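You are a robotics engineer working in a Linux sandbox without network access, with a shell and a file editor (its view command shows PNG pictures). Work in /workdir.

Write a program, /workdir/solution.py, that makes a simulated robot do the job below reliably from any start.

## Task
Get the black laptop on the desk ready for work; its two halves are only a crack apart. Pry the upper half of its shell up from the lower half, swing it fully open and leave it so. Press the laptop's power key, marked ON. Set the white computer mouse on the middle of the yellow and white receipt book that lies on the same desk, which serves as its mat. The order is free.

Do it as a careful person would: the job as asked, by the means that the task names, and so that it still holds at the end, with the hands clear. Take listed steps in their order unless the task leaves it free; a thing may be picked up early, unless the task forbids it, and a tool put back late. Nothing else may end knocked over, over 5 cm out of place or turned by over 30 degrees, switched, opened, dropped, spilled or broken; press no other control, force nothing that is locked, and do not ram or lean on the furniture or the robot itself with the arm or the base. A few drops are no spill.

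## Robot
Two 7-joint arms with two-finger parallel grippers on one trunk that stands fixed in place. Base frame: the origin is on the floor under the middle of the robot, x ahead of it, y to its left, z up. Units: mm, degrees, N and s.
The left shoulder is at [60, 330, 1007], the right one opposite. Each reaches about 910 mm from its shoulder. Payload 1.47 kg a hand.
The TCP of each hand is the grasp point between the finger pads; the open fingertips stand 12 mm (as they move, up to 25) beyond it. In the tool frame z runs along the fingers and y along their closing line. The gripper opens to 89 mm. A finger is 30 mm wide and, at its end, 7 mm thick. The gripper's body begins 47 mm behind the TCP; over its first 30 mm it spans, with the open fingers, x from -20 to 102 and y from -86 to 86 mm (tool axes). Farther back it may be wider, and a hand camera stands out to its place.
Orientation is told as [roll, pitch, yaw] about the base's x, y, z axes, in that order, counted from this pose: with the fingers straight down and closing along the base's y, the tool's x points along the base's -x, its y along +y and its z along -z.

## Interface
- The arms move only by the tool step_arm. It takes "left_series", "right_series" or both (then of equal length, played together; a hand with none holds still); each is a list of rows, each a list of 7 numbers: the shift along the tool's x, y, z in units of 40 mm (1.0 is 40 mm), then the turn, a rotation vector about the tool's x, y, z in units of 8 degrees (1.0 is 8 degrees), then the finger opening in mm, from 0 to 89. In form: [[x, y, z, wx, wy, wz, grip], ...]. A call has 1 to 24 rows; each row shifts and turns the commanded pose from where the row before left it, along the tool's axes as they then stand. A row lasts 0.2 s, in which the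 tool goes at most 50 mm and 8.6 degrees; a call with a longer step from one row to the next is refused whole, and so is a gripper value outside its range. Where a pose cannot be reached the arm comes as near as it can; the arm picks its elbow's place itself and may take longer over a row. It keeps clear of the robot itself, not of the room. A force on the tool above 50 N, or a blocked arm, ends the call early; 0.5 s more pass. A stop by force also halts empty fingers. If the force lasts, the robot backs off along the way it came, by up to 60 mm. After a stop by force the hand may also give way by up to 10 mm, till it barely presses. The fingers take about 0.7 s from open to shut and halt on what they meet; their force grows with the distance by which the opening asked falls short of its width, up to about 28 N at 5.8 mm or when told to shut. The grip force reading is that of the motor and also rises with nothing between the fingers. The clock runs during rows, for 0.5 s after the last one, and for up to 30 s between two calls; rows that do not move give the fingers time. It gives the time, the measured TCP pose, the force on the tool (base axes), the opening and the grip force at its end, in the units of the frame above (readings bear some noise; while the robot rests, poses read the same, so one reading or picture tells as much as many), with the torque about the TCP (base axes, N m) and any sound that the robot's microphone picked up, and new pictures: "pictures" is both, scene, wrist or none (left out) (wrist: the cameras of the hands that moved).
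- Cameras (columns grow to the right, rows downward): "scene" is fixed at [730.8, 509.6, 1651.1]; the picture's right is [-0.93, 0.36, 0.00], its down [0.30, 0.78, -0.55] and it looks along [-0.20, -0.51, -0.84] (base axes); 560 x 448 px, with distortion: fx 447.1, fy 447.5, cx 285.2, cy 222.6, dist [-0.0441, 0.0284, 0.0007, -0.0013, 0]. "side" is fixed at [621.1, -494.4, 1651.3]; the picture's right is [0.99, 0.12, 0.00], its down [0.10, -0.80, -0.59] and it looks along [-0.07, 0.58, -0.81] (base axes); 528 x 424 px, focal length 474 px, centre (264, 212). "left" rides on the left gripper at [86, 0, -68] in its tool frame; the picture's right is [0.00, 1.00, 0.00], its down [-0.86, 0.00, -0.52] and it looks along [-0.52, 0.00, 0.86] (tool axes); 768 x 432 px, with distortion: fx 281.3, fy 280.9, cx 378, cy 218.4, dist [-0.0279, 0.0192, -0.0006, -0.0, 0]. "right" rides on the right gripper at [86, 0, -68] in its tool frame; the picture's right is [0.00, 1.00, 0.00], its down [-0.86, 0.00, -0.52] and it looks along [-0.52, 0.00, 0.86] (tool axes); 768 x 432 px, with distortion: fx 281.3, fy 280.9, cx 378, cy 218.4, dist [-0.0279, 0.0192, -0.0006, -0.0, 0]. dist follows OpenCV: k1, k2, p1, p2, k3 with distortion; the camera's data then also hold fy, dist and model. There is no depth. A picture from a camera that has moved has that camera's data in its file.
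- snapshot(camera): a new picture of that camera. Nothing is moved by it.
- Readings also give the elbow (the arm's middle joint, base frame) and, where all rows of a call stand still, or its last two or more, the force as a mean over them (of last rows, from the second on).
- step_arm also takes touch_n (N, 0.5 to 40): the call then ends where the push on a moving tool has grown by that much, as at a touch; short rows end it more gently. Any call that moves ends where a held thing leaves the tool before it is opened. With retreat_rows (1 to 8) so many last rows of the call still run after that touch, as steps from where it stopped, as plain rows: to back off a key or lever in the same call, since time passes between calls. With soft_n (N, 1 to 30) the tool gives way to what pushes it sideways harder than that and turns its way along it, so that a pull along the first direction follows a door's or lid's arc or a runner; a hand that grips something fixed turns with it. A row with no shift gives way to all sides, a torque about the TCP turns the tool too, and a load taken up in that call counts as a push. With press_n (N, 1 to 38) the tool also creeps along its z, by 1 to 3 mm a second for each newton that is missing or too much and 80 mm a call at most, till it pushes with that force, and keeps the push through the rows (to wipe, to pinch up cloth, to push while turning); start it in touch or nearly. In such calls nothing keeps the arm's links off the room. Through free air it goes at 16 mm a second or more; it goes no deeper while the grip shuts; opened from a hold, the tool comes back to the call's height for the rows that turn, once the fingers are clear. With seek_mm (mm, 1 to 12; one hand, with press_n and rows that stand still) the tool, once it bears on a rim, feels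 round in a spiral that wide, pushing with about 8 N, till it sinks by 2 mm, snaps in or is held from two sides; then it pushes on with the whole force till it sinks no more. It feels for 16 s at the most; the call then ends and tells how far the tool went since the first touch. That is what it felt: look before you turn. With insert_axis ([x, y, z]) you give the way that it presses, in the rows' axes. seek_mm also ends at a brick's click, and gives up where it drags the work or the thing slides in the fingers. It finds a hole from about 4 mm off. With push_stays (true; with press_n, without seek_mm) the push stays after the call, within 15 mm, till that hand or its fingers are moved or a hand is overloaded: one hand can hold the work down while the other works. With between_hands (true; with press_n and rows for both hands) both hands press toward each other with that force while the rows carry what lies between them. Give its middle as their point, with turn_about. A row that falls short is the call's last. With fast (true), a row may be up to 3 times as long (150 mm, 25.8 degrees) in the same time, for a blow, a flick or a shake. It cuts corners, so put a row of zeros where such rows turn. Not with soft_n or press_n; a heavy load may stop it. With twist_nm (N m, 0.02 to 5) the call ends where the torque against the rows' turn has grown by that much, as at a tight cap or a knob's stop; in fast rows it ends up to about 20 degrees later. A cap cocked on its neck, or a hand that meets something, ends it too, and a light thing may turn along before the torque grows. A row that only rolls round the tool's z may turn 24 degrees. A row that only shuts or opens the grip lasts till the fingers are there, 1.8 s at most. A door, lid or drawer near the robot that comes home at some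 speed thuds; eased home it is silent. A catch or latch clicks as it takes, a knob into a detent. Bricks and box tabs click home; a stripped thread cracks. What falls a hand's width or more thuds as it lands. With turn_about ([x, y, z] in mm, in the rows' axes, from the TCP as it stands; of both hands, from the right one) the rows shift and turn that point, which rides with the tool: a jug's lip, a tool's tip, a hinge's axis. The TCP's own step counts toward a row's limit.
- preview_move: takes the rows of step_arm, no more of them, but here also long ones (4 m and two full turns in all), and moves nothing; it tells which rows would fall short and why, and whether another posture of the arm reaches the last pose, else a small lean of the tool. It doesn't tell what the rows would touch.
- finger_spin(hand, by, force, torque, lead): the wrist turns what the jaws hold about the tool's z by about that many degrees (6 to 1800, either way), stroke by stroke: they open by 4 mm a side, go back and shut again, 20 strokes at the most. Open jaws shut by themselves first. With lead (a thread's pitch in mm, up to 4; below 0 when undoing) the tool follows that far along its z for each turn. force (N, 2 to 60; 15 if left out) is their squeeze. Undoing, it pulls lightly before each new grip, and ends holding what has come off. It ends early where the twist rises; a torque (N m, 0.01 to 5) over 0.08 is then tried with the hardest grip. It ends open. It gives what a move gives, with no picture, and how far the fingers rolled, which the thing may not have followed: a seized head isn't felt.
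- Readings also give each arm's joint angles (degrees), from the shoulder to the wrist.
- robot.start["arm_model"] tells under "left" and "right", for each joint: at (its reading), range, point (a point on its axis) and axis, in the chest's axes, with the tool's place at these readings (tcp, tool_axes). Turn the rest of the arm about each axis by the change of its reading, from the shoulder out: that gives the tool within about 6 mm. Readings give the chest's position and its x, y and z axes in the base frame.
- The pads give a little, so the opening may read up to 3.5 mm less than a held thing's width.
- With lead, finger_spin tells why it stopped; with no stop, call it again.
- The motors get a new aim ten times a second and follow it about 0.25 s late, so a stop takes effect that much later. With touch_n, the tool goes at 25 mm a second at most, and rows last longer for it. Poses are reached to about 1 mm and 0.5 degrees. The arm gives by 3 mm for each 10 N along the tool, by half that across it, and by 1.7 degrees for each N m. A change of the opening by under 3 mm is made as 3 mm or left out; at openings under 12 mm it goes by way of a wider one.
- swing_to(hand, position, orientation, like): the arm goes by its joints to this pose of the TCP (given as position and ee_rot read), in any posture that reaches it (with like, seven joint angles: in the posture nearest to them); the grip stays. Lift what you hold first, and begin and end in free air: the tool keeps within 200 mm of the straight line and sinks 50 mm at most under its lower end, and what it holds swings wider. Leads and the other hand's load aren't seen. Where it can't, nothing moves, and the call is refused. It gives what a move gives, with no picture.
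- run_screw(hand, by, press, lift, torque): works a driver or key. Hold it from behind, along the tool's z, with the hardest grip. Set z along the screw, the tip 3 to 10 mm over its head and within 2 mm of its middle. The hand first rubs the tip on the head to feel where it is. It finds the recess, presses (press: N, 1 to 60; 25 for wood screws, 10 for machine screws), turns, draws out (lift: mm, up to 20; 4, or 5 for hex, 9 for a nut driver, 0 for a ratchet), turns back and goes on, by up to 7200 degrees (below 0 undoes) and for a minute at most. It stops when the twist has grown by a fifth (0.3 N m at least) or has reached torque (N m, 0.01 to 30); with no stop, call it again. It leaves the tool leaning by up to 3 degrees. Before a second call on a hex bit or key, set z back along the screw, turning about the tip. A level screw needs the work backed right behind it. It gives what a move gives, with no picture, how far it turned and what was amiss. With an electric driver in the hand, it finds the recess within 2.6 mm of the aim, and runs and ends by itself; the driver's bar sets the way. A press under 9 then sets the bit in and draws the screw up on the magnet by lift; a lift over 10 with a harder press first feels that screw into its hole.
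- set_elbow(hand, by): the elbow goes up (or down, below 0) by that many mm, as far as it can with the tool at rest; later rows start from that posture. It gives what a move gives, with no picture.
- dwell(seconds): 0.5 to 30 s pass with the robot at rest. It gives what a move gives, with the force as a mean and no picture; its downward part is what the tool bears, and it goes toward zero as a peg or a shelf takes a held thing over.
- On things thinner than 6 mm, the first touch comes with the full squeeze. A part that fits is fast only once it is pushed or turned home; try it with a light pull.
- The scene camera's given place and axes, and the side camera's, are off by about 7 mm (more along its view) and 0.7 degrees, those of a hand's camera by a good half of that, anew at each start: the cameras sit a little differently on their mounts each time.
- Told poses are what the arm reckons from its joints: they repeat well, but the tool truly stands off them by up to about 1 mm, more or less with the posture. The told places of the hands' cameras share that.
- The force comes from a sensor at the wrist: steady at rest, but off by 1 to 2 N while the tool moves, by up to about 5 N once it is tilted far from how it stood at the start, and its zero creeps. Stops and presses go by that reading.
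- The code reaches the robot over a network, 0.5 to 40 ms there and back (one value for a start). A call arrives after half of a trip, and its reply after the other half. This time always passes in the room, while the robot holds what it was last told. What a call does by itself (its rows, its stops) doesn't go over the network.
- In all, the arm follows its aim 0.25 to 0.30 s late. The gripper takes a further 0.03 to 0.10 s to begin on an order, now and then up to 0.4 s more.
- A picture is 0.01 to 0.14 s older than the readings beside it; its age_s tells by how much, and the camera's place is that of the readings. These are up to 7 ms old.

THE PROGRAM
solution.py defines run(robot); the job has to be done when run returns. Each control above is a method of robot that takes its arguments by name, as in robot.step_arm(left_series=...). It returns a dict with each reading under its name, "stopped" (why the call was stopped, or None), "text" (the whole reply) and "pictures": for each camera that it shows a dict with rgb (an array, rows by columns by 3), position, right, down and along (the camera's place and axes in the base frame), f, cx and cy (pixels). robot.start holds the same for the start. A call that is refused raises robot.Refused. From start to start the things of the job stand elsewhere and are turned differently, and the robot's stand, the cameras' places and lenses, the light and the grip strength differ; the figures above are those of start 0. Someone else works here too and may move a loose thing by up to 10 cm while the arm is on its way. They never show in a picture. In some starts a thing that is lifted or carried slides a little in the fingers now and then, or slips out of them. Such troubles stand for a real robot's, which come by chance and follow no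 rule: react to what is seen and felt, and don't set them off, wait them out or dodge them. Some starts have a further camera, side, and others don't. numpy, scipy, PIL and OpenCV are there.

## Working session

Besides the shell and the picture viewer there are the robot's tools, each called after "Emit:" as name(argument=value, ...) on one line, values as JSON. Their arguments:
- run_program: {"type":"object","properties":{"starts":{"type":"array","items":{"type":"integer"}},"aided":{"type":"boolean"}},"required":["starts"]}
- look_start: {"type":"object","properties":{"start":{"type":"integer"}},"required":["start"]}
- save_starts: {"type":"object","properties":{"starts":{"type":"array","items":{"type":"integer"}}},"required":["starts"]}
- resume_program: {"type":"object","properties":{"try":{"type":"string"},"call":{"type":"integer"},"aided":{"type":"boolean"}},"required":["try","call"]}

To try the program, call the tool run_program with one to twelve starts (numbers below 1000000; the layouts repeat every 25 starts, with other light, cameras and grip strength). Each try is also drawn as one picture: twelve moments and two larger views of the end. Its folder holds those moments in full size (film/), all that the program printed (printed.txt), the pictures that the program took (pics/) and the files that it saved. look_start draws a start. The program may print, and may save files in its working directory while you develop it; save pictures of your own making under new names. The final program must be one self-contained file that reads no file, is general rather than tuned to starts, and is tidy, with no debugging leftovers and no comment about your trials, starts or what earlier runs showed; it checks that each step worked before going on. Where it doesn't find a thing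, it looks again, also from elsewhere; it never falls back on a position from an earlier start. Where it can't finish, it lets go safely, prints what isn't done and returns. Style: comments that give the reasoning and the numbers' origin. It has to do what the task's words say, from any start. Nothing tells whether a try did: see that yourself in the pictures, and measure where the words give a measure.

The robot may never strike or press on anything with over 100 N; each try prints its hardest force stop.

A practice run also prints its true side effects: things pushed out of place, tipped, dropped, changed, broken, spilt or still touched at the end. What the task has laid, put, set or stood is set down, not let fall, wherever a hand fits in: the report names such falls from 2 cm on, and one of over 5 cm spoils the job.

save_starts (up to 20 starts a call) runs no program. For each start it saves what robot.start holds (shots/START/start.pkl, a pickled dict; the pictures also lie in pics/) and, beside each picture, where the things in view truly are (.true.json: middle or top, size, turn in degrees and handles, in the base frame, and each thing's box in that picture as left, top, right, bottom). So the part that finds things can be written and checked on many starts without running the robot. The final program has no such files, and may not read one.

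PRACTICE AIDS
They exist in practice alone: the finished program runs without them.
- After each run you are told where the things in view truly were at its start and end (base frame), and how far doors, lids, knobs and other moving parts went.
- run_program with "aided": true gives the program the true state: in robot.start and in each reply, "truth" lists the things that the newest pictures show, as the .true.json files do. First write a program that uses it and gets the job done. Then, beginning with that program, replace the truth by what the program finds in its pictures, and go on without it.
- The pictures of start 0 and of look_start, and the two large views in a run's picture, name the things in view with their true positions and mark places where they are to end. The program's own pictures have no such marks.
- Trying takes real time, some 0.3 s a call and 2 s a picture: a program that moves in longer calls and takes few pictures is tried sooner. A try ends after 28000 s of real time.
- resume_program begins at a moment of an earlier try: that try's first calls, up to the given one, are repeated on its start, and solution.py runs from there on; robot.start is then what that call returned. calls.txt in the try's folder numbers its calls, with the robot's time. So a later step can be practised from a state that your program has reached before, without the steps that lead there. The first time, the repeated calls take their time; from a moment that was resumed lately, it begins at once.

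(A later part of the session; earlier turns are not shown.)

Emit:
run_program(starts=[226,303,455,582,634,786,838,940,2017,3119,4221,5373])

```text
start 226: the program ran to its end; ended at 234 s after 159 calls; force stops 0; side effects: none; picture: runs/021_start226/film.png
truly, at the start (base frame, mm): laptop lid middle [668.0, -14.0, 784.0], turned to 10.0 degrees (shut 0.0, open 95.0); wireless mouse middle [605.0, -292.0, 760.0], turned 8.0 degrees; receipt book middle [610.0, 248.0, 755.0], turned -94.0 degrees
truly, at the end (base frame, mm): laptop lid middle [783.0, -9.0, 866.0], turned to 95.0 degrees (shut 0.0, open 95.0); laptop power key middle [756.0, -130.0, 760.0], slid to -0.0 (shut 0.0, open 2.0); wireless mouse middle [610.0, 250.0, 770.0], turned 81.0 degrees; receipt book middle [610.0, 248.0, 755.0], turned -94.0 degrees; left mouse button middle [638.0, 258.0, 785.0], slid to -0.0 (shut 0.0, open 2.0); printer power key middle [711.0, 396.0, 864.0], slid to -0.0 (shut 0.0, open 2.0); printer copy key middle [737.0, 396.0, 864.0], slid to -0.0 (shut 0.0, open 2.0); keyboard a key middle [534.0, -512.0, 764.0], slid to -0.0 (shut 0.0, open 2.0); keyboard q key middle [556.0, -507.0, 764.0], slid to -0.0 (shut 0.0, open 2.0); keyboard z key middle [513.0, -520.0, 764.0], slid to -0.0 (shut 0.0, open 2.0); keyboard one key middle [577.0, -500.0, 764.0], slid to -0.0 (shut 0.0, open 2.0); printer test page key middle [763.0, 396.0, 864.0], slid to -0.0 (shut 0.0, open 2.0); keyboard s key middle [534.0, -532.0, 764.0], slid to -0.0 (shut 0.0, open 2.0); keyboard w key middle [556.0, -527.0, 764.0], slid to -0.0 (shut 0.0, open 2.0); keyboard esc key middle [598.0, -508.0, 764.0], slid to -0.0 (shut 0.0, open 2.0); keyboard two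 key middle [577.0, -520.0, 764.0], slid to -0.0 (shut 0.0, open 2.0)
truly, parts that move: laptop lid turns from 0 (shut) to 95 (open) degrees: 10 at the start, 9.8 to 95 on the way, 95 at the end; left mouse button slides from 0 (shut) to 2 (open) mm: -0 at the start, -0 to -0 on the way, -0 at the end; computer power key slides from 0 (shut) to 2 (open) mm: -0 at the start, -0 to -0 on the way, -0 at the end; computer screen turns from -6 (shut) to 8 (open) degrees: -0 at the start, -0 to -0 on the way, -0 at the end; printer power key slides from 0 (shut) to 2 (open) mm: -0 at the start, -0 to -0 on the way, -0 at the end; printer copy key slides from 0 (shut) to 2 (open) mm: -0 at the start, -0 to -0 on the way, -0 at the end; printer test page key slides from 0 (shut) to 2 (open) mm: -0 at the start, -0 to -0 on the way, -0 at the end; speaker power key slides from 0 (shut) to 2 (open) mm: -0 at the start, -0 to -0 on the way, -0 at the end
Looking again: the mouse is not seen.
The laptop is open and on, and the mouse is on the book.

start 303: the program ran to its end; ended at 208 s after 138 calls; force stops 0; side effects: none; picture: runs/021_start303/film.png
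truly, at the start (base frame, mm): laptop lid middle [718.0, -64.0, 784.0], turned to 10.0 degrees (shut 0.0, open 95.0); wireless mouse middle [677.0, -317.0, 760.0], turned 52.0 degrees; receipt book middle [686.0, 189.0, 755.0], turned 64.0 degrees
truly, at the end (base frame, mm): laptop lid middle [830.0, -61.0, 866.0], turned to 95.0 degrees (shut 0.0, open 95.0); laptop power key middle [801.0, -182.0, 760.0], slid to -0.0 (shut 0.0, open 2.0); wireless mouse middle [684.0, 190.0, 770.0], turned 76.0 degrees; receipt book middle [686.0, 189.0, 755.0], turned 64.0 degrees; left mouse button middle [712.0, 196.0, 785.0], slid to -0.0 (shut 0.0, open 2.0); laptop space key middle [687.0, -64.0, 760.0], slid to -0.0 (shut 0.0, open 2.0); printer power key middle [761.0, 346.0, 864.0], slid to -0.0 (shut 0.0, open 2.0); laptop m key middle [727.0, -98.0, 760.0], slid to -0.0 (shut 0.0, open 2.0); laptop n key middle [726.0, -78.0, 760.0], slid to -0.0 (shut 0.0, open 2.0); laptop l key middle [748.0, -133.0, 760.0], slid to -0.0 (shut 0.0, open 2.0); laptop k key middle [747.0, -112.0, 760.0], slid to -0.0 (shut 0.0, open 2.0); laptop middle [720.0, -63.0, 757.0], turned -89.0 degrees; laptop b key middle [726.0, -57.0, 760.0], slid to -0.0 (shut 0.0, open 2.0); printer copy key middle [787.0, 346.0, 864.0], slid to -0.0 (shut 0.0, open 2.0); laptop j key middle [747.0, -92.0, 760.0], slid to -0.0 (shut 0.0, open 2.0); laptop p key middle [769.0, -147.0, 760.0], slid to -0.0 (shut 0.0, open 2.0)
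truly, parts that move: laptop lid turns from 0 (shut) to 95 (open) degrees: 10 at the start, 9.8 to 95 on the way, 95 at the end; left mouse button slides from 0 (shut) to 2 (open) mm: -0 at the start, -0 to -0 on the way, -0 at the end; computer screen turns from -6 (shut) to 8 (open) degrees: -0 at the start, -0 to -0 on the way, -0 at the end; computer power key slides from 0 (shut) to 2 (open) mm: -0 at the start, -0 to -0 on the way, -0 at the end; printer power key slides from 0 (shut) to 2 (open) mm: -0 at the start, -0 to -0 on the way, -0 at the end; printer copy key slides from 0 (shut) to 2 (open) mm: -0 at the start, -0 to -0 on the way, -0 at the end; printer test page key slides from 0 (shut) to 2 (open) mm: -0 at the start, -0 to -0 on the way, -0 at the end; printer head cleaning key slides from 0 (shut) to 2 (open) mm: -0 at the start, -0 to -0 on the way, -0 at the end
The laptop is open and on, and the mouse is on the book.

start 455: the program ran to its end; ended at 216 s after 146 calls; force stops 0; side effects: none; picture: runs/021_start455/film.png
truly, at the start (base frame, mm): laptop lid middle [718.0, -14.0, 784.0], turned to 10.0 degrees (shut 0.0, open 95.0); wireless mouse middle [660.0, -265.0, 760.0], turned -12.0 degrees; receipt book middle [710.0, 235.0, 755.0], turned 0.0 degrees
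truly, at the end (base frame, mm): laptop lid middle [842.0, -3.0, 866.0], turned to 95.0 degrees (shut 0.0, open 95.0); laptop power key middle [821.0, -125.0, 760.0], slid to -0.0 (shut 0.0, open 2.0); wireless mouse middle [709.0, 232.0, 770.0], turned 80.0 degrees; receipt book middle [710.0, 235.0, 755.0], turned 0.0 degrees; left mouse button middle [737.0, 240.0, 784.0], slid to -0.0 (shut 0.0, open 2.0); laptop z key middle [732.0, 77.0, 760.0], slid to -0.0 (shut 0.0, open 2.0); laptop space key middle [700.0, -14.0, 760.0], slid to -0.0 (shut 0.0, open 2.0); laptop x key middle [733.0, 57.0, 760.0], slid to -0.0 (shut 0.0, open 2.0); laptop a key middle [752.0, 85.0, 760.0], slid to -0.0 (shut 0.0, open 2.0); printer power key middle [761.0, 396.0, 864.0], slid to -0.0 (shut 0.0, open 2.0); laptop c key middle [735.0, 36.0, 760.0], slid to -0.0 (shut 0.0, open 2.0); laptop m key middle [742.0, -46.0, 760.0], slid to -0.0 (shut 0.0, open 2.0); laptop s key middle [753.0, 64.0, 760.0], slid to -0.0 (shut 0.0, open 2.0); laptop l key middle [765.0, -79.0, 760.0], slid to -0.0 (shut 0.0, open 2.0); laptop q key middle [772.0, 92.0, 760.0], slid to -0.0 (shut 0.0, open 2.0); laptop n key middle [740.0, -25.0, 760.0], slid to -0.0 (shut 0.0, open 2.0)
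truly, parts that move: laptop lid turns from 0 (shut) to 95 (open) degrees: 10 at the start, 9.8 to 95 on the way, 95 at the end; left mouse button slides from 0 (shut) to 2 (open) mm: -0 at the start, -0 to -0 on the way, -0 at the end; computer power key slides from 0 (shut) to 2 (open) mm: -0 at the start, -0 to -0 on the way, -0 at the end; computer screen turns from -6 (shut) to 8 (open) degrees: -0 at the start, -0.1 to -0 on the way, -0.1 at the end; speaker power key slides from 0 (shut) to 2 (open) mm: -0 at the start, -0 to -0 on the way, -0 at the end; speaker play key slides from 0 (shut) to 2 (open) mm: -0 at the start, -0 to -0 on the way, -0 at the end; speaker softer key slides from 0 (shut) to 2 (open) mm: -0 at the start, -0 to -0 on the way, -0 at the end; keyboard a key slides from 0 (shut) to 2 (open) mm: -0 at the start, -0 to -0 on the way, -0 at the end
The laptop is open and on, and the mouse is on the book.

start 582: the program ran to its end; ended at 176 s after 111 calls; force stops 0; side effects: none; picture: runs/021_start582/film.png
truly, at the start (base frame, mm): laptop lid middle [668.0, -14.0, 784.0], turned to 10.0 degrees (shut 0.0, open 95.0); wireless mouse middle [619.0, -357.0, 760.0], turned 91.0 degrees; receipt book middle [684.0, 251.0, 755.0], turned 93.0 degrees; left mouse button middle [645.0, -344.0, 774.0], slid to -0.0 (shut 0.0, open 2.0)
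truly, at the end (base frame, mm): laptop lid middle [778.0, -11.0, 866.0], turned to 95.0 degrees (shut 0.0, open 95.0); laptop power key middle [750.0, -132.0, 760.0], slid to -0.0 (shut 0.0, open 2.0); wireless mouse middle [683.0, 251.0, 770.0], turned 131.0 degrees; receipt book middle [684.0, 251.0, 755.0], turned 93.0 degrees; left mouse button middle [695.0, 278.0, 785.0], slid to -0.0 (shut 0.0, open 2.0); laptop z key middle [673.0, 75.0, 760.0], slid to -0.0 (shut 0.0, open 2.0); laptop x key middle [673.0, 54.0, 760.0], slid to -0.0 (shut 0.0, open 2.0); laptop space key middle [636.0, -14.0, 760.0], slid to -0.0 (shut 0.0, open 2.0); laptop a key middle [693.0, 81.0, 760.0], slid to -0.0 (shut 0.0, open 2.0); laptop l key middle [696.0, -83.0, 760.0], slid to -0.0 (shut 0.0, open 2.0); laptop m key middle [675.0, -48.0, 760.0], slid to -0.0 (shut 0.0, open 2.0); printer power key middle [711.0, 396.0, 864.0], slid to -0.0 (shut 0.0, open 2.0); laptop s key middle [694.0, 61.0, 760.0], slid to -0.0 (shut 0.0, open 2.0); laptop k key middle [696.0, -62.0, 760.0], slid to -0.0 (shut 0.0, open 2.0); laptop c key middle [674.0, 34.0, 760.0], slid to -0.0 (shut 0.0, open 2.0); laptop p key middle [717.0, -97.0, 760.0], slid to -0.0 (shut 0.0, open 2.0)
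truly, parts that move: laptop lid turns from 0 (shut) to 95 (open) degrees: 10 at the start, 9.8 to 95 on the way, 95 at the end; left mouse button slides from 0 (shut) to 2 (open) mm: -0 at the start, -0 to -0 on the way, -0 at the end; computer power key slides from 0 (shut) to 2 (open) mm: -0 at the start, -0 to -0 on the way, -0 at the end; computer screen turns from -6 (shut) to 8 (open) degrees: -0 at the start, -0 to -0 on the way, -0 at the end; printer power key slides from 0 (shut) to 2 (open) mm: -0 at the start, -0 to -0 on the way, -0 at the end; printer copy key slides from 0 (shut) to 2 (open) mm: -0 at the start, -0 to -0 on the way, -0 at the end; printer test page key slides from 0 (shut) to 2 (open) mm: -0 at the start, -0 to -0 on the way, -0 at the end; printer head cleaning key slides from 0 (shut) to 2 (open) mm: -0 at the start, -0 to -0 on the way, -0 at the end
The laptop is open and on, and the mouse is on the book.

start 634: the program ran to its end; ended at 205 s after 139 calls; force stops 0; side effects: none; picture: runs/021_start634/film.png
truly, at the start (base frame, mm): laptop lid middle [718.0, 36.0, 784.0], turned to 10.0 degrees (shut 0.0, open 95.0); wireless mouse middle [656.0, -211.0, 760.0], turned 154.0 degrees; receipt book middle [694.0, 291.0, 755.0], turned -93.0 degrees
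truly, at the end (base frame, mm): laptop lid middle [831.0, 40.0, 866.0], turned to 95.0 degrees (shut 0.0, open 95.0); laptop power key middle [803.0, -81.0, 760.0], slid to -0.0 (shut 0.0, open 2.0); wireless mouse middle [693.0, 290.0, 770.0], turned -95.0 degrees; receipt book middle [694.0, 291.0, 755.0], turned -93.0 degrees; left mouse button middle [665.0, 280.0, 785.0], slid to -0.0 (shut 0.0, open 2.0); laptop z key middle [725.0, 125.0, 760.0], slid to -0.0 (shut 0.0, open 2.0); laptop x key middle [725.0, 104.0, 760.0], slid to -0.0 (shut 0.0, open 2.0); laptop space key middle [688.0, 36.0, 760.0], slid to -0.0 (shut 0.0, open 2.0); laptop c key middle [726.0, 84.0, 760.0], slid to -0.0 (shut 0.0, open 2.0); laptop a key middle [745.0, 131.0, 760.0], slid to -0.0 (shut 0.0, open 2.0); laptop s key middle [746.0, 111.0, 760.0], slid to -0.0 (shut 0.0, open 2.0); laptop v key middle [726.0, 63.0, 760.0], slid to -0.0 (shut 0.0, open 2.0); laptop d key middle [746.0, 90.0, 760.0], slid to -0.0 (shut 0.0, open 2.0); laptop b key middle [727.0, 43.0, 760.0], slid to -0.0 (shut 0.0, open 2.0); laptop q key middle [766.0, 138.0, 760.0], slid to -0.0 (shut 0.0, open 2.0); laptop middle [721.0, 37.0, 757.0], turned -89.0 degrees
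truly, parts that move: laptop lid turns from 0 (shut) to 95 (open) degrees: 10 at the start, 9.8 to 95 on the way, 95 at the end; left mouse button slides from 0 (shut) to 2 (open) mm: -0 at the start, -0 to -0 on the way, -0 at the end; keyboard one key slides from 0 (shut) to 2 (open) mm: -0 at the start, -0 to -0 on the way, -0 at the end; keyboard q key slides from 0 (shut) to 2 (open) mm: -0 at the start, -0 to -0 on the way, -0 at the end; keyboard a key slides from 0 (shut) to 2 (open) mm: -0 at the start, -0 to -0 on the way, -0 at the end; keyboard z key slides from 0 (shut) to 2 (open) mm: -0 at the start, -0 to -0 on the way, -0 at the end; computer power key slides from 0 (shut) to 2 (open) mm: -0 at the start, -0 to -0 on the way, -0 at the end; keyboard esc key slides from 0 (shut) to 2 (open) mm: -0 at the start, -0 to -0 on the way, -0 at the end
The laptop is open and on, and the mouse is on the book.

start 786: the program ran to its end; ended at 235 s after 167 calls; force stops 0; side effects: none; picture: runs/021_start786/film.png
truly, at the start (base frame, mm): laptop lid middle [668.0, -14.0, 784.0], turned to 10.0 degrees (shut 0.0, open 95.0); wireless mouse middle [593.0, -238.0, 760.0], turned 89.0 degrees; receipt book middle [660.0, 235.0, 755.0], turned 0.0 degrees; left mouse button middle [620.0, -226.0, 774.0], slid to -0.0 (shut 0.0, open 2.0)
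truly, at the end (base frame, mm): laptop lid middle [782.0, -10.0, 866.0], turned to 95.0 degrees (shut 0.0, open 95.0); laptop power key middle [754.0, -131.0, 760.0], slid to -0.0 (shut 0.0, open 2.0); wireless mouse middle [663.0, 233.0, 770.0], turned 82.0 degrees; receipt book middle [660.0, 235.0, 755.0], turned 0.0 degrees; left mouse button middle [691.0, 242.0, 784.0], slid to -0.0 (shut 0.0, open 2.0); laptop z key middle [675.0, 75.0, 760.0], slid to -0.0 (shut 0.0, open 2.0); laptop x key middle [676.0, 55.0, 760.0], slid to -0.0 (shut 0.0, open 2.0); laptop space key middle [639.0, -14.0, 760.0], slid to -0.0 (shut 0.0, open 2.0); laptop a key middle [695.0, 82.0, 760.0], slid to -0.0 (shut 0.0, open 2.0); laptop m key middle [679.0, -48.0, 760.0], slid to -0.0 (shut 0.0, open 2.0); laptop l key middle [700.0, -82.0, 760.0], slid to -0.0 (shut 0.0, open 2.0); laptop c key middle [676.0, 34.0, 760.0], slid to -0.0 (shut 0.0, open 2.0); laptop s key middle [696.0, 61.0, 760.0], slid to -0.0 (shut 0.0, open 2.0); laptop k key middle [700.0, -62.0, 760.0], slid to -0.0 (shut 0.0, open 2.0); laptop n key middle [678.0, -27.0, 760.0], slid to -0.0 (shut 0.0, open 2.0); laptop q key middle [716.0, 88.0, 760.0], slid to -0.0 (shut 0.0, open 2.0)
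truly, parts that move: laptop lid turns from 0 (shut) to 95 (open) degrees: 10 at the start, 9.8 to 95 on the way, 95 at the end; left mouse button slides from 0 (shut) to 2 (open) mm: -0 at the start, -0 to -0 on the way, -0 at the end; computer power key slides from 0 (shut) to 2 (open) mm: -0 at the start, -0 to -0 on the way, -0 at the end; computer screen turns from -6 (shut) to 8 (open) degrees: -0 at the start, -0 to -0 on the way, -0 at the end; printer power key slides from 0 (shut) to 2 (open) mm: -0 at the start, -0 to -0 on the way, -0 at the end; printer copy key slides from 0 (shut) to 2 (open) mm: -0 at the start, -0 to -0 on the way, -0 at the end; printer test page key slides from 0 (shut) to 2 (open) mm: -0 at the start, -0 to -0 on the way, -0 at the end; printer head cleaning key slides from 0 (shut) to 2 (open) mm: -0 at the start, -0 to -0 on the way, -0 at the end
Looking again: the mouse was held up on its way.
Looking again: the mouse is not seen.
The laptop is open and on, and the mouse is on the book.

start 838: the program ran to its end; ended at 225 s after 158 calls; force stops 0; side effects: none; picture: runs/021_start838/film.png
truly, at the start (base frame, mm): laptop lid middle [718.0, 36.0, 784.0], turned to 10.0 degrees (shut 0.0, open 95.0); wireless mouse middle [664.0, -236.0, 760.0], turned -83.0 degrees; receipt book middle [673.0, 283.0, 755.0], turned 85.0 degrees; left mouse button middle [639.0, -252.0, 774.0], slid to -0.0 (shut 0.0, open 2.0)
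truly, at the end (base frame, mm): laptop lid middle [836.0, 46.0, 866.0], turned to 95.0 degrees (shut 0.0, open 95.0); laptop power key middle [812.0, -76.0, 760.0], slid to -0.0 (shut 0.0, open 2.0); wireless mouse middle [676.0, 284.0, 770.0], turned -95.0 degrees; receipt book middle [673.0, 283.0, 755.0], turned 85.0 degrees; left mouse button middle [649.0, 274.0, 785.0], slid to -0.0 (shut 0.0, open 2.0); keyboard z key middle [563.0, -470.0, 764.0], slid to -0.0 (shut 0.0, open 2.0); keyboard a key middle [584.0, -462.0, 764.0], slid to -0.0 (shut 0.0, open 2.0); keyboard q key middle [606.0, -457.0, 764.0], slid to -0.0 (shut 0.0, open 2.0); keyboard x key middle [563.0, -490.0, 764.0], slid to -0.0 (shut 0.0, open 2.0); keyboard s key middle [584.0, -482.0, 764.0], slid to -0.0 (shut 0.0, open 2.0); keyboard one key middle [627.0, -450.0, 764.0], slid to -0.0 (shut 0.0, open 2.0); keyboard w key middle [606.0, -477.0, 764.0], slid to -0.0 (shut 0.0, open 2.0); keyboard two key middle [627.0, -470.0, 764.0], slid to -0.0 (shut 0.0, open 2.0); keyboard c key middle [563.0, -510.0, 764.0], slid to -0.0 (shut 0.0, open 2.0); keyboard d key middle [584.0, -502.0, 764.0], slid to -0.0 (shut 0.0, open 2.0); keyboard esc key middle [648.0, -458.0, 764.0], slid to -0.0 (shut 0.0, open 2.0)
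truly, parts that move: laptop lid turns from 0 (shut) to 95 (open) degrees: 10 at the start, 9.8 to 95 on the way, 95 at the end; left mouse button slides from 0 (shut) to 2 (open) mm: -0 at the start, -0 to -0 on the way, -0 at the end; keyboard one key slides from 0 (shut) to 2 (open) mm: -0 at the start, -0 to -0 on the way, -0 at the end; keyboard q key slides from 0 (shut) to 2 (open) mm: -0 at the start, -0 to -0 on the way, -0 at the end; keyboard a key slides from 0 (shut) to 2 (open) mm: -0 at the start, -0 to -0 on the way, -0 at the end; computer power key slides from 0 (shut) to 2 (open) mm: -0 at the start, -0 to -0 on the way, -0 at the end; keyboard z key slides from 0 (shut) to 2 (open) mm: -0 at the start, -0 to -0 on the way, -0 at the end; keyboard esc key slides from 0 (shut) to 2 (open) mm: -0 at the start, -0 to -0 on the way, -0 at the end
Looking again: the mouse is not seen.
The laptop is open and on, and the mouse is on the book.

start 940: the program ran to its end; ended at 268 s after 186 calls; force stops 0; side effects: none; picture: runs/021_start940/film.png
truly, at the start (base frame, mm): laptop lid middle [718.0, -64.0, 784.0], turned to 10.0 degrees (shut 0.0, open 95.0); wireless mouse middle [687.0, -384.0, 760.0], turned -142.0 degrees; receipt book middle [710.0, 185.0, 755.0], turned 0.0 degrees
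truly, at the end (base frame, mm): laptop lid middle [829.0, -62.0, 866.0], turned to 95.0 degrees (shut 0.0, open 95.0); laptop power key middle [801.0, -182.0, 760.0], slid to -0.0 (shut 0.0, open 2.0); wireless mouse middle [708.0, 185.0, 770.0], turned -104.0 degrees; receipt book middle [710.0, 185.0, 755.0], turned 0.0 degrees; left mouse button middle [680.0, 180.0, 784.0], slid to -0.0 (shut 0.0, open 2.0); printer power key middle [761.0, 346.0, 864.0], slid to -0.0 (shut 0.0, open 2.0); printer copy key middle [787.0, 346.0, 864.0], slid to -0.0 (shut 0.0, open 2.0); printer test page key middle [813.0, 346.0, 864.0], slid to -0.0 (shut 0.0, open 2.0); keyboard z key middle [563.0, -570.0, 764.0], slid to -0.0 (shut 0.0, open 2.0); keyboard a key middle [584.0, -562.0, 764.0], slid to -0.0 (shut 0.0, open 2.0); keyboard q key middle [606.0, -557.0, 764.0], slid to -0.0 (shut 0.0, open 2.0); keyboard one key middle [627.0, -550.0, 764.0], slid to -0.0 (shut 0.0, open 2.0); paper slip middle [624.0, 505.0, 720.0], its own corners [[615.0, 455.0, 720.0], [674.0, 520.0, 720.0], [634.0, 556.0, 720.0], [575.0, 491.0, 720.0]], 100% lying open; speaker power key middle [837.0, 431.0, 939.0], slid to -0.0 (shut 0.0, open 2.0); keyboard s key middle [584.0, -582.0, 764.0], slid to -0.0 (shut 0.0, open 2.0); printer head cleaning key middle [839.0, 346.0, 864.0], slid to -0.0 (shut 0.0, open 2.0)
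truly, parts that move: laptop lid turns from 0 (shut) to 95 (open) degrees: 10 at the start, 9.8 to 95 on the way, 95 at the end; left mouse button slides from 0 (shut) to 2 (open) mm: -0 at the start, -0 to -0 on the way, -0 at the end; computer screen turns from -6 (shut) to 8 (open) degrees: -0 at the start, -0 to -0 on the way, -0 at the end; computer power key slides from 0 (shut) to 2 (open) mm: -0 at the start, -0 to -0 on the way, -0 at the end; printer power key slides from 0 (shut) to 2 (open) mm: -0 at the start, -0 to -0 on the way, -0 at the end; printer copy key slides from 0 (shut) to 2 (open) mm: -0 at the start, -0 to -0 on the way, -0 at the end; speaker power key slides from 0 (shut) to 2 (open) mm: -0 at the start, -0 to -0 on the way, -0 at the end; printer test page key slides from 0 (shut) to 2 (open) mm: -0 at the start, -0 to -0 on the way, -0 at the end
Looking again: the mouse is not seen.
The laptop is open and on, and the mouse is on the book.

start 2017: the program ran to its end; ended at 211 s after 142 calls; force stops 0; side effects: none; picture: runs/021_start2017/film.png
truly, at the start (base frame, mm): laptop lid middle [718.0, -14.0, 784.0], turned to 10.0 degrees (shut 0.0, open 95.0); wireless mouse middle [617.0, -351.0, 760.0], turned -16.0 degrees; receipt book middle [677.0, 216.0, 755.0], turned -93.0 degrees
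truly, at the end (base frame, mm): laptop lid middle [834.0, -8.0, 866.0], turned to 95.0 degrees (shut 0.0, open 95.0); laptop power key middle [808.0, -129.0, 760.0], slid to -0.0 (shut 0.0, open 2.0); wireless mouse middle [674.0, 217.0, 770.0], turned 79.0 degrees; receipt book middle [677.0, 216.0, 755.0], turned -93.0 degrees; left mouse button middle [703.0, 224.0, 784.0], slid to -0.0 (shut 0.0, open 2.0); laptop z key middle [726.0, 76.0, 760.0], slid to -0.0 (shut 0.0, open 2.0); laptop space key middle [691.0, -14.0, 760.0], slid to -0.0 (shut 0.0, open 2.0); laptop x key middle [727.0, 55.0, 760.0], slid to -0.0 (shut 0.0, open 2.0); laptop a key middle [746.0, 83.0, 760.0], slid to -0.0 (shut 0.0, open 2.0); laptop m key middle [731.0, -47.0, 760.0], slid to -0.0 (shut 0.0, open 2.0); printer power key middle [761.0, 396.0, 864.0], slid to -0.0 (shut 0.0, open 2.0); laptop l key middle [753.0, -81.0, 760.0], slid to -0.0 (shut 0.0, open 2.0); laptop c key middle [728.0, 35.0, 760.0], slid to -0.0 (shut 0.0, open 2.0); laptop s key middle [747.0, 62.0, 760.0], slid to -0.0 (shut 0.0, open 2.0); laptop n key middle [731.0, -27.0, 760.0], slid to -0.0 (shut 0.0, open 2.0); laptop k key middle [753.0, -61.0, 760.0], slid to -0.0 (shut 0.0, open 2.0)
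truly, parts that move: laptop lid turns from 0 (shut) to 95 (open) degrees: 10 at the start, 9.8 to 95 on the way, 95 at the end; left mouse button slides from 0 (shut) to 2 (open) mm: -0 at the start, -0 to -0 on the way, -0 at the end; computer power key slides from 0 (shut) to 2 (open) mm: -0 at the start, -0 to -0 on the way, -0 at the end; computer screen turns from -6 (shut) to 8 (open) degrees: -0 at the start, -0 to -0 on the way, -0 at the end; printer power key slides from 0 (shut) to 2 (open) mm: -0 at the start, -0 to -0 on the way, -0 at the end; printer copy key slides from 0 (shut) to 2 (open) mm: -0 at the start, -0 to -0 on the way, -0 at the end; printer test page key slides from 0 (shut) to 2 (open) mm: -0 at the start, -0 to -0 on the way, -0 at the end; printer head cleaning key slides from 0 (shut) to 2 (open) mm: -0 at the start, -0 to -0 on the way, -0 at the end
The laptop is open and on, and the mouse is on the book.

start 3119: the program ran to its end; ended at 228 s after 160 calls; force stops 0; side effects: none; picture: runs/021_start3119/film.png
truly, at the start (base frame, mm): laptop lid middle [668.0, -14.0, 784.0], turned to 10.0 degrees (shut 0.0, open 95.0); wireless mouse middle [575.0, -296.0, 760.0], turned -176.0 degrees; receipt book middle [660.0, 235.0, 755.0], turned 0.0 degrees
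truly, at the end (base frame, mm): laptop lid middle [785.0, -6.0, 866.0], turned to 95.0 degrees (shut 0.0, open 95.0); laptop power key middle [760.0, -127.0, 760.0], slid to -0.0 (shut 0.0, open 2.0); wireless mouse middle [659.0, 234.0, 770.0], turned -99.0 degrees; receipt book middle [660.0, 235.0, 755.0], turned 0.0 degrees; left mouse button middle [631.0, 226.0, 784.0], slid to -0.0 (shut 0.0, open 2.0); printer power key middle [711.0, 396.0, 864.0], slid to -0.0 (shut 0.0, open 2.0); printer copy key middle [737.0, 396.0, 864.0], slid to -0.0 (shut 0.0, open 2.0); keyboard a key middle [534.0, -512.0, 764.0], slid to -0.0 (shut 0.0, open 2.0); keyboard q key middle [556.0, -507.0, 764.0], slid to -0.0 (shut 0.0, open 2.0); keyboard z key middle [513.0, -520.0, 764.0], slid to -0.0 (shut 0.0, open 2.0); keyboard one key middle [577.0, -500.0, 764.0], slid to -0.0 (shut 0.0, open 2.0); printer test page key middle [763.0, 396.0, 864.0], slid to -0.0 (shut 0.0, open 2.0); keyboard s key middle [534.0, -532.0, 764.0], slid to -0.0 (shut 0.0, open 2.0); keyboard w key middle [556.0, -527.0, 764.0], slid to -0.0 (shut 0.0, open 2.0); keyboard esc key middle [598.0, -508.0, 764.0], slid to -0.0 (shut 0.0, open 2.0); keyboard two key middle [577.0, -520.0, 764.0], slid to -0.0 (shut 0.0, open 2.0)
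truly, parts that move: laptop lid turns from 0 (shut) to 95 (open) degrees: 10 at the start, 9.8 to 95 on the way, 95 at the end; left mouse button slides from 0 (shut) to 2 (open) mm: -0 at the start, -0 to -0 on the way, -0 at the end; computer power key slides from 0 (shut) to 2 (open) mm: -0 at the start, -0 to -0 on the way, -0 at the end; computer screen turns from -6 (shut) to 8 (open) degrees: -0 at the start, -0 to -0 on the way, -0 at the end; printer power key slides from 0 (shut) to 2 (open) mm: -0 at the start, -0 to -0 on the way, -0 at the end; printer copy key slides from 0 (shut) to 2 (open) mm: -0 at the start, -0 to -0 on the way, -0 at the end; speaker power key slides from 0 (shut) to 2 (open) mm: -0 at the start, -0 to -0 on the way, -0 at the end; speaker play key slides from 0 (shut) to 2 (open) mm: -0 at the start, -0 to -0 on the way, -0 at the end
Looking again: the mouse is not seen.
The laptop is open and on, and the mouse is on the book.

start 4221: the program ran to its end; ended at 238 s after 166 calls; force stops 0; side effects: none; picture: runs/021_start4221/film.png
truly, at the start (base frame, mm): laptop lid middle [668.0, 36.0, 784.0], turned to 10.0 degrees (shut 0.0, open 95.0); wireless mouse middle [585.0, -159.0, 760.0], turned 89.0 degrees; receipt book middle [660.0, 285.0, 755.0], turned 0.0 degrees
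truly, at the end (base frame, mm): laptop lid middle [782.0, 40.0, 866.0], turned to 95.0 degrees (shut 0.0, open 95.0); laptop power key middle [754.0, -81.0, 760.0], slid to -0.0 (shut 0.0, open 2.0); wireless mouse middle [661.0, 287.0, 770.0], turned 86.0 degrees; receipt book middle [659.0, 287.0, 755.0], turned -1.0 degrees; laptop z key middle [676.0, 125.0, 760.0], slid to -0.0 (shut 0.0, open 2.0); laptop x key middle [676.0, 104.0, 760.0], slid to -0.0 (shut 0.0, open 2.0); laptop space key middle [639.0, 36.0, 760.0], slid to -0.0 (shut 0.0, open 2.0); laptop c key middle [677.0, 84.0, 760.0], slid to -0.0 (shut 0.0, open 2.0); laptop a key middle [696.0, 131.0, 760.0], slid to -0.0 (shut 0.0, open 2.0); laptop v key middle [677.0, 63.0, 760.0], slid to -0.0 (shut 0.0, open 2.0); laptop s key middle [696.0, 111.0, 760.0], slid to -0.0 (shut 0.0, open 2.0); laptop d key middle [697.0, 91.0, 760.0], slid to -0.0 (shut 0.0, open 2.0); laptop b key middle [678.0, 43.0, 760.0], slid to -0.0 (shut 0.0, open 2.0); laptop f key middle [698.0, 70.0, 760.0], slid to -0.0 (shut 0.0, open 2.0); laptop q key middle [716.0, 138.0, 760.0], slid to -0.0 (shut 0.0, open 2.0); left mouse button middle [689.0, 298.0, 784.0], slid to -0.0 (shut 0.0, open 2.0)
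truly, parts that move: laptop lid turns from 0 (shut) to 95 (open) degrees: 10 at the start, 9.8 to 95 on the way, 95 at the end; left mouse button slides from 0 (shut) to 2 (open) mm: -0 at the start, -0 to -0 on the way, -0 at the end; computer power key slides from 0 (shut) to 2 (open) mm: -0 at the start, -0 to -0 on the way, -0 at the end; keyboard one key slides from 0 (shut) to 2 (open) mm: -0 at the start, -0 to -0 on the way, -0 at the end; computer screen turns from -6 (shut) to 8 (open) degrees: -0 at the start, -0 to -0 on the way, -0 at the end; keyboard q key slides from 0 (shut) to 2 (open) mm: -0 at the start, -0 to -0 on the way, -0 at the end; keyboard esc key slides from 0 (shut) to 2 (open) mm: -0 at the start, -0 to -0 on the way, -0 at the end; keyboard a key slides from 0 (shut) to 2 (open) mm: -0 at the start, -0 to -0 on the way, -0 at the end
Looking again: the mouse was held up on its way.
Looking again: the mouse slipped out of the fingers.
The laptop is open and on, and the mouse is on the book.

start 5373: the program ran to its end; ended at 225 s after 157 calls; force stops 0; side effects: none; picture: runs/021_start5373/film.png
truly, at the start (base frame, mm): laptop lid middle [718.0, 36.0, 784.0], turned to 10.0 degrees (shut 0.0, open 95.0); wireless mouse middle [645.0, -284.0, 760.0], turned 85.0 degrees; receipt book middle [710.0, 285.0, 755.0], turned 0.0 degrees; left mouse button middle [673.0, -274.0, 774.0], slid to -0.0 (shut 0.0, open 2.0); keyboard z key middle [563.0, -470.0, 764.0], slid to -0.0 (shut 0.0, open 2.0); keyboard a key middle [584.0, -462.0, 764.0], slid to -0.0 (shut 0.0, open 2.0)
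truly, at the end (base frame, mm): laptop lid middle [831.0, 39.0, 866.0], turned to 95.0 degrees (shut 0.0, open 95.0); laptop power key middle [803.0, -81.0, 760.0], slid to -0.0 (shut 0.0, open 2.0); wireless mouse middle [704.0, 285.0, 770.0], turned 85.0 degrees; receipt book middle [710.0, 285.0, 755.0], turned 0.0 degrees; keyboard z key middle [563.0, -470.0, 764.0], slid to -0.0 (shut 0.0, open 2.0); keyboard a key middle [584.0, -462.0, 764.0], slid to -0.0 (shut 0.0, open 2.0); keyboard q key middle [606.0, -457.0, 764.0], slid to -0.0 (shut 0.0, open 2.0); keyboard x key middle [563.0, -490.0, 764.0], slid to -0.0 (shut 0.0, open 2.0); keyboard s key middle [584.0, -482.0, 764.0], slid to -0.0 (shut 0.0, open 2.0); keyboard one key middle [627.0, -450.0, 764.0], slid to -0.0 (shut 0.0, open 2.0); keyboard w key middle [606.0, -477.0, 764.0], slid to -0.0 (shut 0.0, open 2.0); keyboard two key middle [627.0, -470.0, 764.0], slid to -0.0 (shut 0.0, open 2.0); keyboard c key middle [563.0, -510.0, 764.0], slid to -0.0 (shut 0.0, open 2.0); keyboard d key middle [584.0, -502.0, 764.0], slid to -0.0 (shut 0.0, open 2.0); left mouse button middle [732.0, 295.0, 784.0], slid to -0.0 (shut 0.0, open 2.0); keyboard esc key middle [648.0, -458.0, 764.0], slid to -0.0 (shut 0.0, open 2.0)
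truly, parts that move: laptop lid turns from 0 (shut) to 95 (open) degrees: 10 at the start, 9.8 to 95 on the way, 95 at the end; left mouse button slides from 0 (shut) to 2 (open) mm: -0 at the start, -0 to -0 on the way, -0 at the end; keyboard z key slides from 0 (shut) to 2 (open) mm: -0 at the start, -0 to -0 on the way, -0 at the end; keyboard a key slides from 0 (shut) to 2 (open) mm: -0 at the start, -0 to -0 on the way, -0 at the end; keyboard one key slides from 0 (shut) to 2 (open) mm: -0 at the start, -0 to -0 on the way, -0 at the end; keyboard q key slides from 0 (shut) to 2 (open) mm: -0 at the start, -0 to -0 on the way, -0 at the end; computer power key slides from 0 (shut) to 2 (open) mm: -0 at the start, -0 to -0 on the way, -0 at the end; keyboard esc key slides from 0 (shut) to 2 (open) mm: -0 at the start, -0 to -0 on the way, -0 at the end
Looking again: the mouse is not seen.
The laptop is open and on, and the mouse is on the book.
```

```bash
cd /workdir && ls runs/021_start786 runs/021_start786/pics | head -60; sed -n 1,5p runs/021_start786/calls.txt | cut -c1-250; python - <<'E'
import cv2,glob,numpy as np
ims=[]
for d in sorted(glob.glob('runs/021_*'),key=lambda s:int(s.split('start')[1])):
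    f=sorted(glob.glob(d+'/pics/*left.png')+glob.glob(d+'/pics/*left.jpg'))[-1]
    im=cv2.resize(cv2.imread(f),(512,288)); cv2.putText(im,d.split('start')[1],(5,280),0,0.8,(0,255,0),2); ims.append(im)
cv2.imwrite('dev/v.jpg',np.vstack([np.hstack(ims[i:i+3]) for i in range(0,12,3)]),[1,85])
E
```

```text
runs/021_start786:
calls.txt
film
film.png
pics
printed.txt
solution.py

runs/021_start786/pics:
000_left.json
000_left.png
000_right.json
000_right.png
000_scene.json
000_scene.png
000_side.json
000_side.png
003_right.json
003_right.png
007_left.json
007_left.png
013_right.json
013_right.png
015_left.json
015_left.png
025_right.json
025_right.png
027_left.json
027_left.png
065_right.json
065_right.png
067_left.json
067_left.png
075_right.json
075_right.png
087_right.json
087_right.png
089_left.json
089_left.png
096_right.json
096_right.png
100_right.json
100_right.png
108_right.json
108_right.png
113_right.json
113_right.png
118_right.json
118_right.png
121_right.json
121_right.png
133_right.json
133_right.png
135_left.json
135_left.png
142_left.json
142_left.png
151_right.json
151_right.png
153_left.json
1 2.9 s swing_to
2 3.9 s dwell
3 3.9 s snapshot
4 6.7 s swing_to
5 7.7 s dwell
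```

View /workdir/dev/v.jpg

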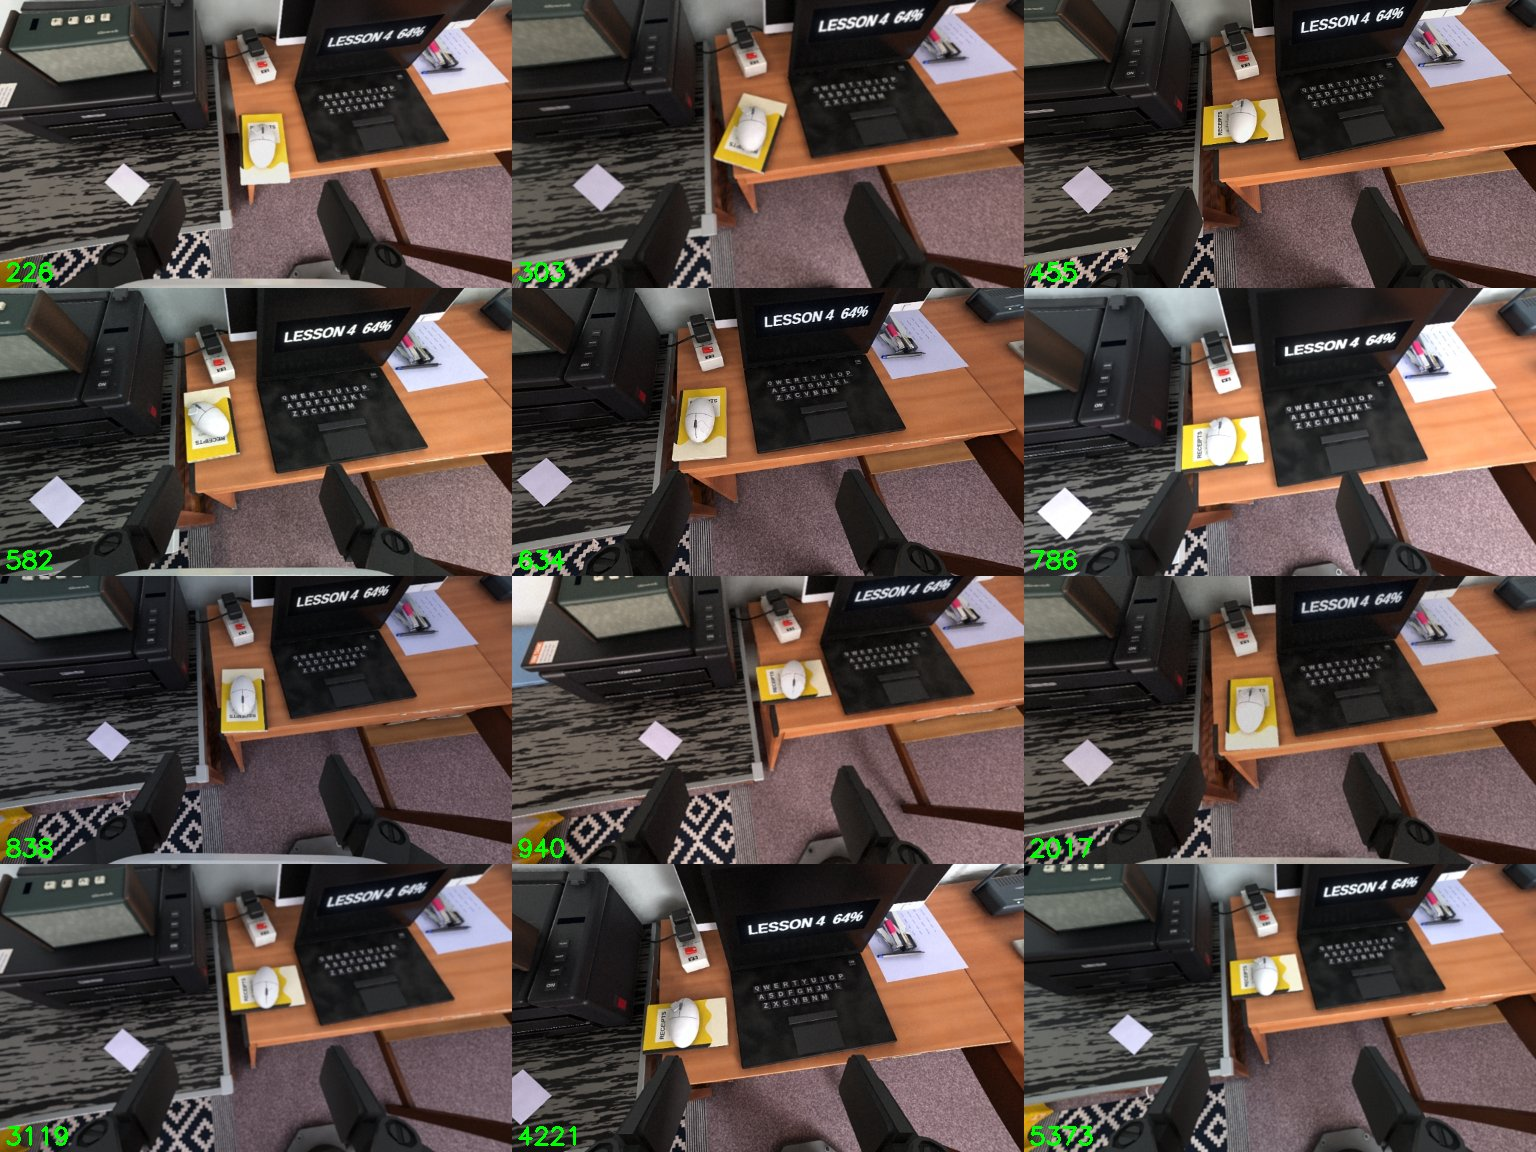

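```bash
cd /workdir && cp dev/main.py dev/main_021.py && cat dev/main.py dev/log.py > solution.py
```

```text
(no output)
```

Emit:
run_program(starts=[786,4221,455], aided=true)

```text
start 786: the program ran to its end; ended at 191 s after 128 calls; force stops 0; side effects: none; picture: runs/022_start786/film.png
truly, at the start (base frame, mm): laptop lid middle [668.0, -14.0, 784.0], turned to 10.0 degrees (shut 0.0, open 95.0); wireless mouse middle [593.0, -238.0, 760.0], turned 89.0 degrees; receipt book middle [660.0, 235.0, 755.0], turned 0.0 degrees; left mouse button middle [620.0, -226.0, 774.0], slid to -0.0 (shut 0.0, open 2.0)
truly, at the end (base frame, mm): laptop lid middle [780.0, -12.0, 866.0], turned to 95.0 degrees (shut 0.0, open 95.0); laptop power key middle [751.0, -132.0, 760.0], slid to -0.0 (shut 0.0, open 2.0); wireless mouse middle [658.0, 234.0, 770.0], turned 133.0 degrees; receipt book middle [660.0, 235.0, 755.0], turned 0.0 degrees; printer power key middle [711.0, 396.0, 864.0], slid to -0.0 (shut 0.0, open 2.0); left mouse button middle [669.0, 261.0, 784.0], slid to -0.0 (shut 0.0, open 2.0); printer copy key middle [737.0, 396.0, 864.0], slid to -0.0 (shut 0.0, open 2.0); keyboard a key middle [534.0, -512.0, 764.0], slid to -0.0 (shut 0.0, open 2.0); keyboard q key middle [556.0, -507.0, 764.0], slid to -0.0 (shut 0.0, open 2.0); keyboard z key middle [513.0, -520.0, 764.0], slid to -0.0 (shut 0.0, open 2.0); keyboard one key middle [577.0, -500.0, 764.0], slid to -0.0 (shut 0.0, open 2.0); printer test page key middle [763.0, 396.0, 864.0], slid to -0.0 (shut 0.0, open 2.0); keyboard s key middle [534.0, -532.0, 764.0], slid to -0.0 (shut 0.0, open 2.0); keyboard w key middle [556.0, -527.0, 764.0], slid to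 -0.0 (shut 0.0, open 2.0); keyboard esc key middle [598.0, -508.0, 764.0], slid to -0.0 (shut 0.0, open 2.0); keyboard two key middle [577.0, -520.0, 764.0], slid to -0.0 (shut 0.0, open 2.0)
truly, parts that move: laptop lid turns from 0 (shut) to 95 (open) degrees: 10 at the start, 9.8 to 95 on the way, 95 at the end; left mouse button slides from 0 (shut) to 2 (open) mm: -0 at the start, -0 to -0 on the way, -0 at the end; computer power key slides from 0 (shut) to 2 (open) mm: -0 at the start, -0 to -0 on the way, -0 at the end; computer screen turns from -6 (shut) to 8 (open) degrees: -0 at the start, -0 to -0 on the way, -0 at the end; printer power key slides from 0 (shut) to 2 (open) mm: -0 at the start, -0 to -0 on the way, -0 at the end; printer copy key slides from 0 (shut) to 2 (open) mm: -0 at the start, -0 to -0 on the way, -0 at the end; printer test page key slides from 0 (shut) to 2 (open) mm: -0 at the start, -0 to -0 on the way, -0 at the end; printer head cleaning key slides from 0 (shut) to 2 (open) mm: -0 at the start, -0 to -0 on the way, -0 at the end
Looking again: the mouse is not seen.
The laptop is open and on, and the mouse is on the book.

start 4221: the program ran to its end; ended at 235 s after 166 calls; force stops 0; side effects: none; picture: runs/022_start4221/film.png
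truly, at the start (base frame, mm): laptop lid middle [668.0, 36.0, 784.0], turned to 10.0 degrees (shut 0.0, open 95.0); wireless mouse middle [585.0, -159.0, 760.0], turned 89.0 degrees; receipt book middle [660.0, 285.0, 755.0], turned 0.0 degrees
truly, at the end (base frame, mm): laptop lid middle [779.0, 40.0, 866.0], turned to 95.0 degrees (shut 0.0, open 95.0); laptop power key middle [751.0, -81.0, 760.0], slid to -0.0 (shut 0.0, open 2.0); wireless mouse middle [668.0, 286.0, 770.0], turned 89.0 degrees; receipt book middle [660.0, 285.0, 755.0], turned 0.0 degrees; laptop z key middle [674.0, 125.0, 760.0], slid to -0.0 (shut 0.0, open 2.0); laptop x key middle [674.0, 105.0, 760.0], slid to -0.0 (shut 0.0, open 2.0); laptop space key middle [637.0, 36.0, 760.0], slid to -0.0 (shut 0.0, open 2.0); laptop c key middle [675.0, 84.0, 760.0], slid to -0.0 (shut 0.0, open 2.0); laptop a key middle [694.0, 132.0, 760.0], slid to -0.0 (shut 0.0, open 2.0); laptop v key middle [675.0, 64.0, 760.0], slid to -0.0 (shut 0.0, open 2.0); laptop s key middle [694.0, 111.0, 760.0], slid to -0.0 (shut 0.0, open 2.0); laptop d key middle [695.0, 91.0, 760.0], slid to -0.0 (shut 0.0, open 2.0); laptop b key middle [676.0, 43.0, 760.0], slid to -0.0 (shut 0.0, open 2.0); laptop f key middle [695.0, 70.0, 760.0], slid to -0.0 (shut 0.0, open 2.0); laptop q key middle [714.0, 138.0, 760.0], slid to -0.0 (shut 0.0, open 2.0); laptop w key middle [715.0, 118.0, 760.0], slid to -0.0 (shut 0.0, open 2.0)
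truly, parts that move: laptop lid turns from 0 (shut) to 95 (open) degrees: 10 at the start, 9.8 to 95 on the way, 95 at the end; left mouse button slides from 0 (shut) to 2 (open) mm: -0 at the start, -0 to -0 on the way, -0 at the end; computer power key slides from 0 (shut) to 2 (open) mm: -0 at the start, -0 to -0 on the way, -0 at the end; keyboard one key slides from 0 (shut) to 2 (open) mm: -0 at the start, -0 to -0 on the way, -0 at the end; computer screen turns from -6 (shut) to 8 (open) degrees: -0 at the start, -0 to -0 on the way, -0 at the end; keyboard q key slides from 0 (shut) to 2 (open) mm: -0 at the start, -0 to -0 on the way, -0 at the end; keyboard esc key slides from 0 (shut) to 2 (open) mm: -0 at the start, -0 to -0 on the way, -0 at the end; keyboard a key slides from 0 (shut) to 2 (open) mm: -0 at the start, -0 to -0 on the way, -0 at the end
Looking again: the mouse was held up on its way.
Looking again: the mouse is not seen.
The laptop is open and on, and the mouse is on the book.

start 455: the program ran to its end; ended at 215 s after 144 calls; force stops 0; side effects: none; picture: runs/022_start455/film.png
truly, at the start (base frame, mm): laptop lid middle [718.0, -14.0, 784.0], turned to 10.0 degrees (shut 0.0, open 95.0); wireless mouse middle [660.0, -265.0, 760.0], turned -12.0 degrees; receipt book middle [710.0, 235.0, 755.0], turned 0.0 degrees
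truly, at the end (base frame, mm): laptop lid middle [839.0, -2.0, 866.0], turned to 95.0 degrees (shut 0.0, open 95.0); laptop power key middle [818.0, -124.0, 760.0], slid to -0.0 (shut 0.0, open 2.0); wireless mouse middle [709.0, 233.0, 770.0], turned 80.0 degrees; receipt book middle [710.0, 235.0, 755.0], turned 0.0 degrees; left mouse button middle [737.0, 240.0, 784.0], slid to -0.0 (shut 0.0, open 2.0); laptop z key middle [729.0, 78.0, 760.0], slid to -0.0 (shut 0.0, open 2.0); laptop space key middle [697.0, -13.0, 760.0], slid to -0.0 (shut 0.0, open 2.0); laptop x key middle [731.0, 57.0, 760.0], slid to -0.0 (shut 0.0, open 2.0); laptop a key middle [749.0, 85.0, 760.0], slid to -0.0 (shut 0.0, open 2.0); printer power key middle [761.0, 396.0, 864.0], slid to -0.0 (shut 0.0, open 2.0); laptop m key middle [738.0, -45.0, 760.0], slid to -0.0 (shut 0.0, open 2.0); laptop c key middle [732.0, 37.0, 760.0], slid to -0.0 (shut 0.0, open 2.0); laptop s key middle [751.0, 65.0, 760.0], slid to -0.0 (shut 0.0, open 2.0); laptop l key middle [762.0, -78.0, 760.0], slid to -0.0 (shut 0.0, open 2.0); laptop q key middle [769.0, 93.0, 760.0], slid to -0.0 (shut 0.0, open 2.0); laptop n key middle [737.0, -25.0, 760.0], slid to -0.0 (shut 0.0, open 2.0)
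truly, parts that move: laptop lid turns from 0 (shut) to 95 (open) degrees: 10 at the start, 9.8 to 95 on the way, 95 at the end; left mouse button slides from 0 (shut) to 2 (open) mm: -0 at the start, -0 to -0 on the way, -0 at the end; computer power key slides from 0 (shut) to 2 (open) mm: -0 at the start, -0 to -0 on the way, -0 at the end; computer screen turns from -6 (shut) to 8 (open) degrees: -0 at the start, -0 to -0 on the way, -0 at the end; speaker power key slides from 0 (shut) to 2 (open) mm: -0 at the start, -0 to -0 on the way, -0 at the end; speaker play key slides from 0 (shut) to 2 (open) mm: -0 at the start, -0 to -0 on the way, -0 at the end; speaker softer key slides from 0 (shut) to 2 (open) mm: -0 at the start, -0 to -0 on the way, -0 at the end; keyboard a key slides from 0 (shut) to 2 (open) mm: -0 at the start, -0 to -0 on the way, -0 at the end
The laptop is open and on, and the mouse is on the book.
```

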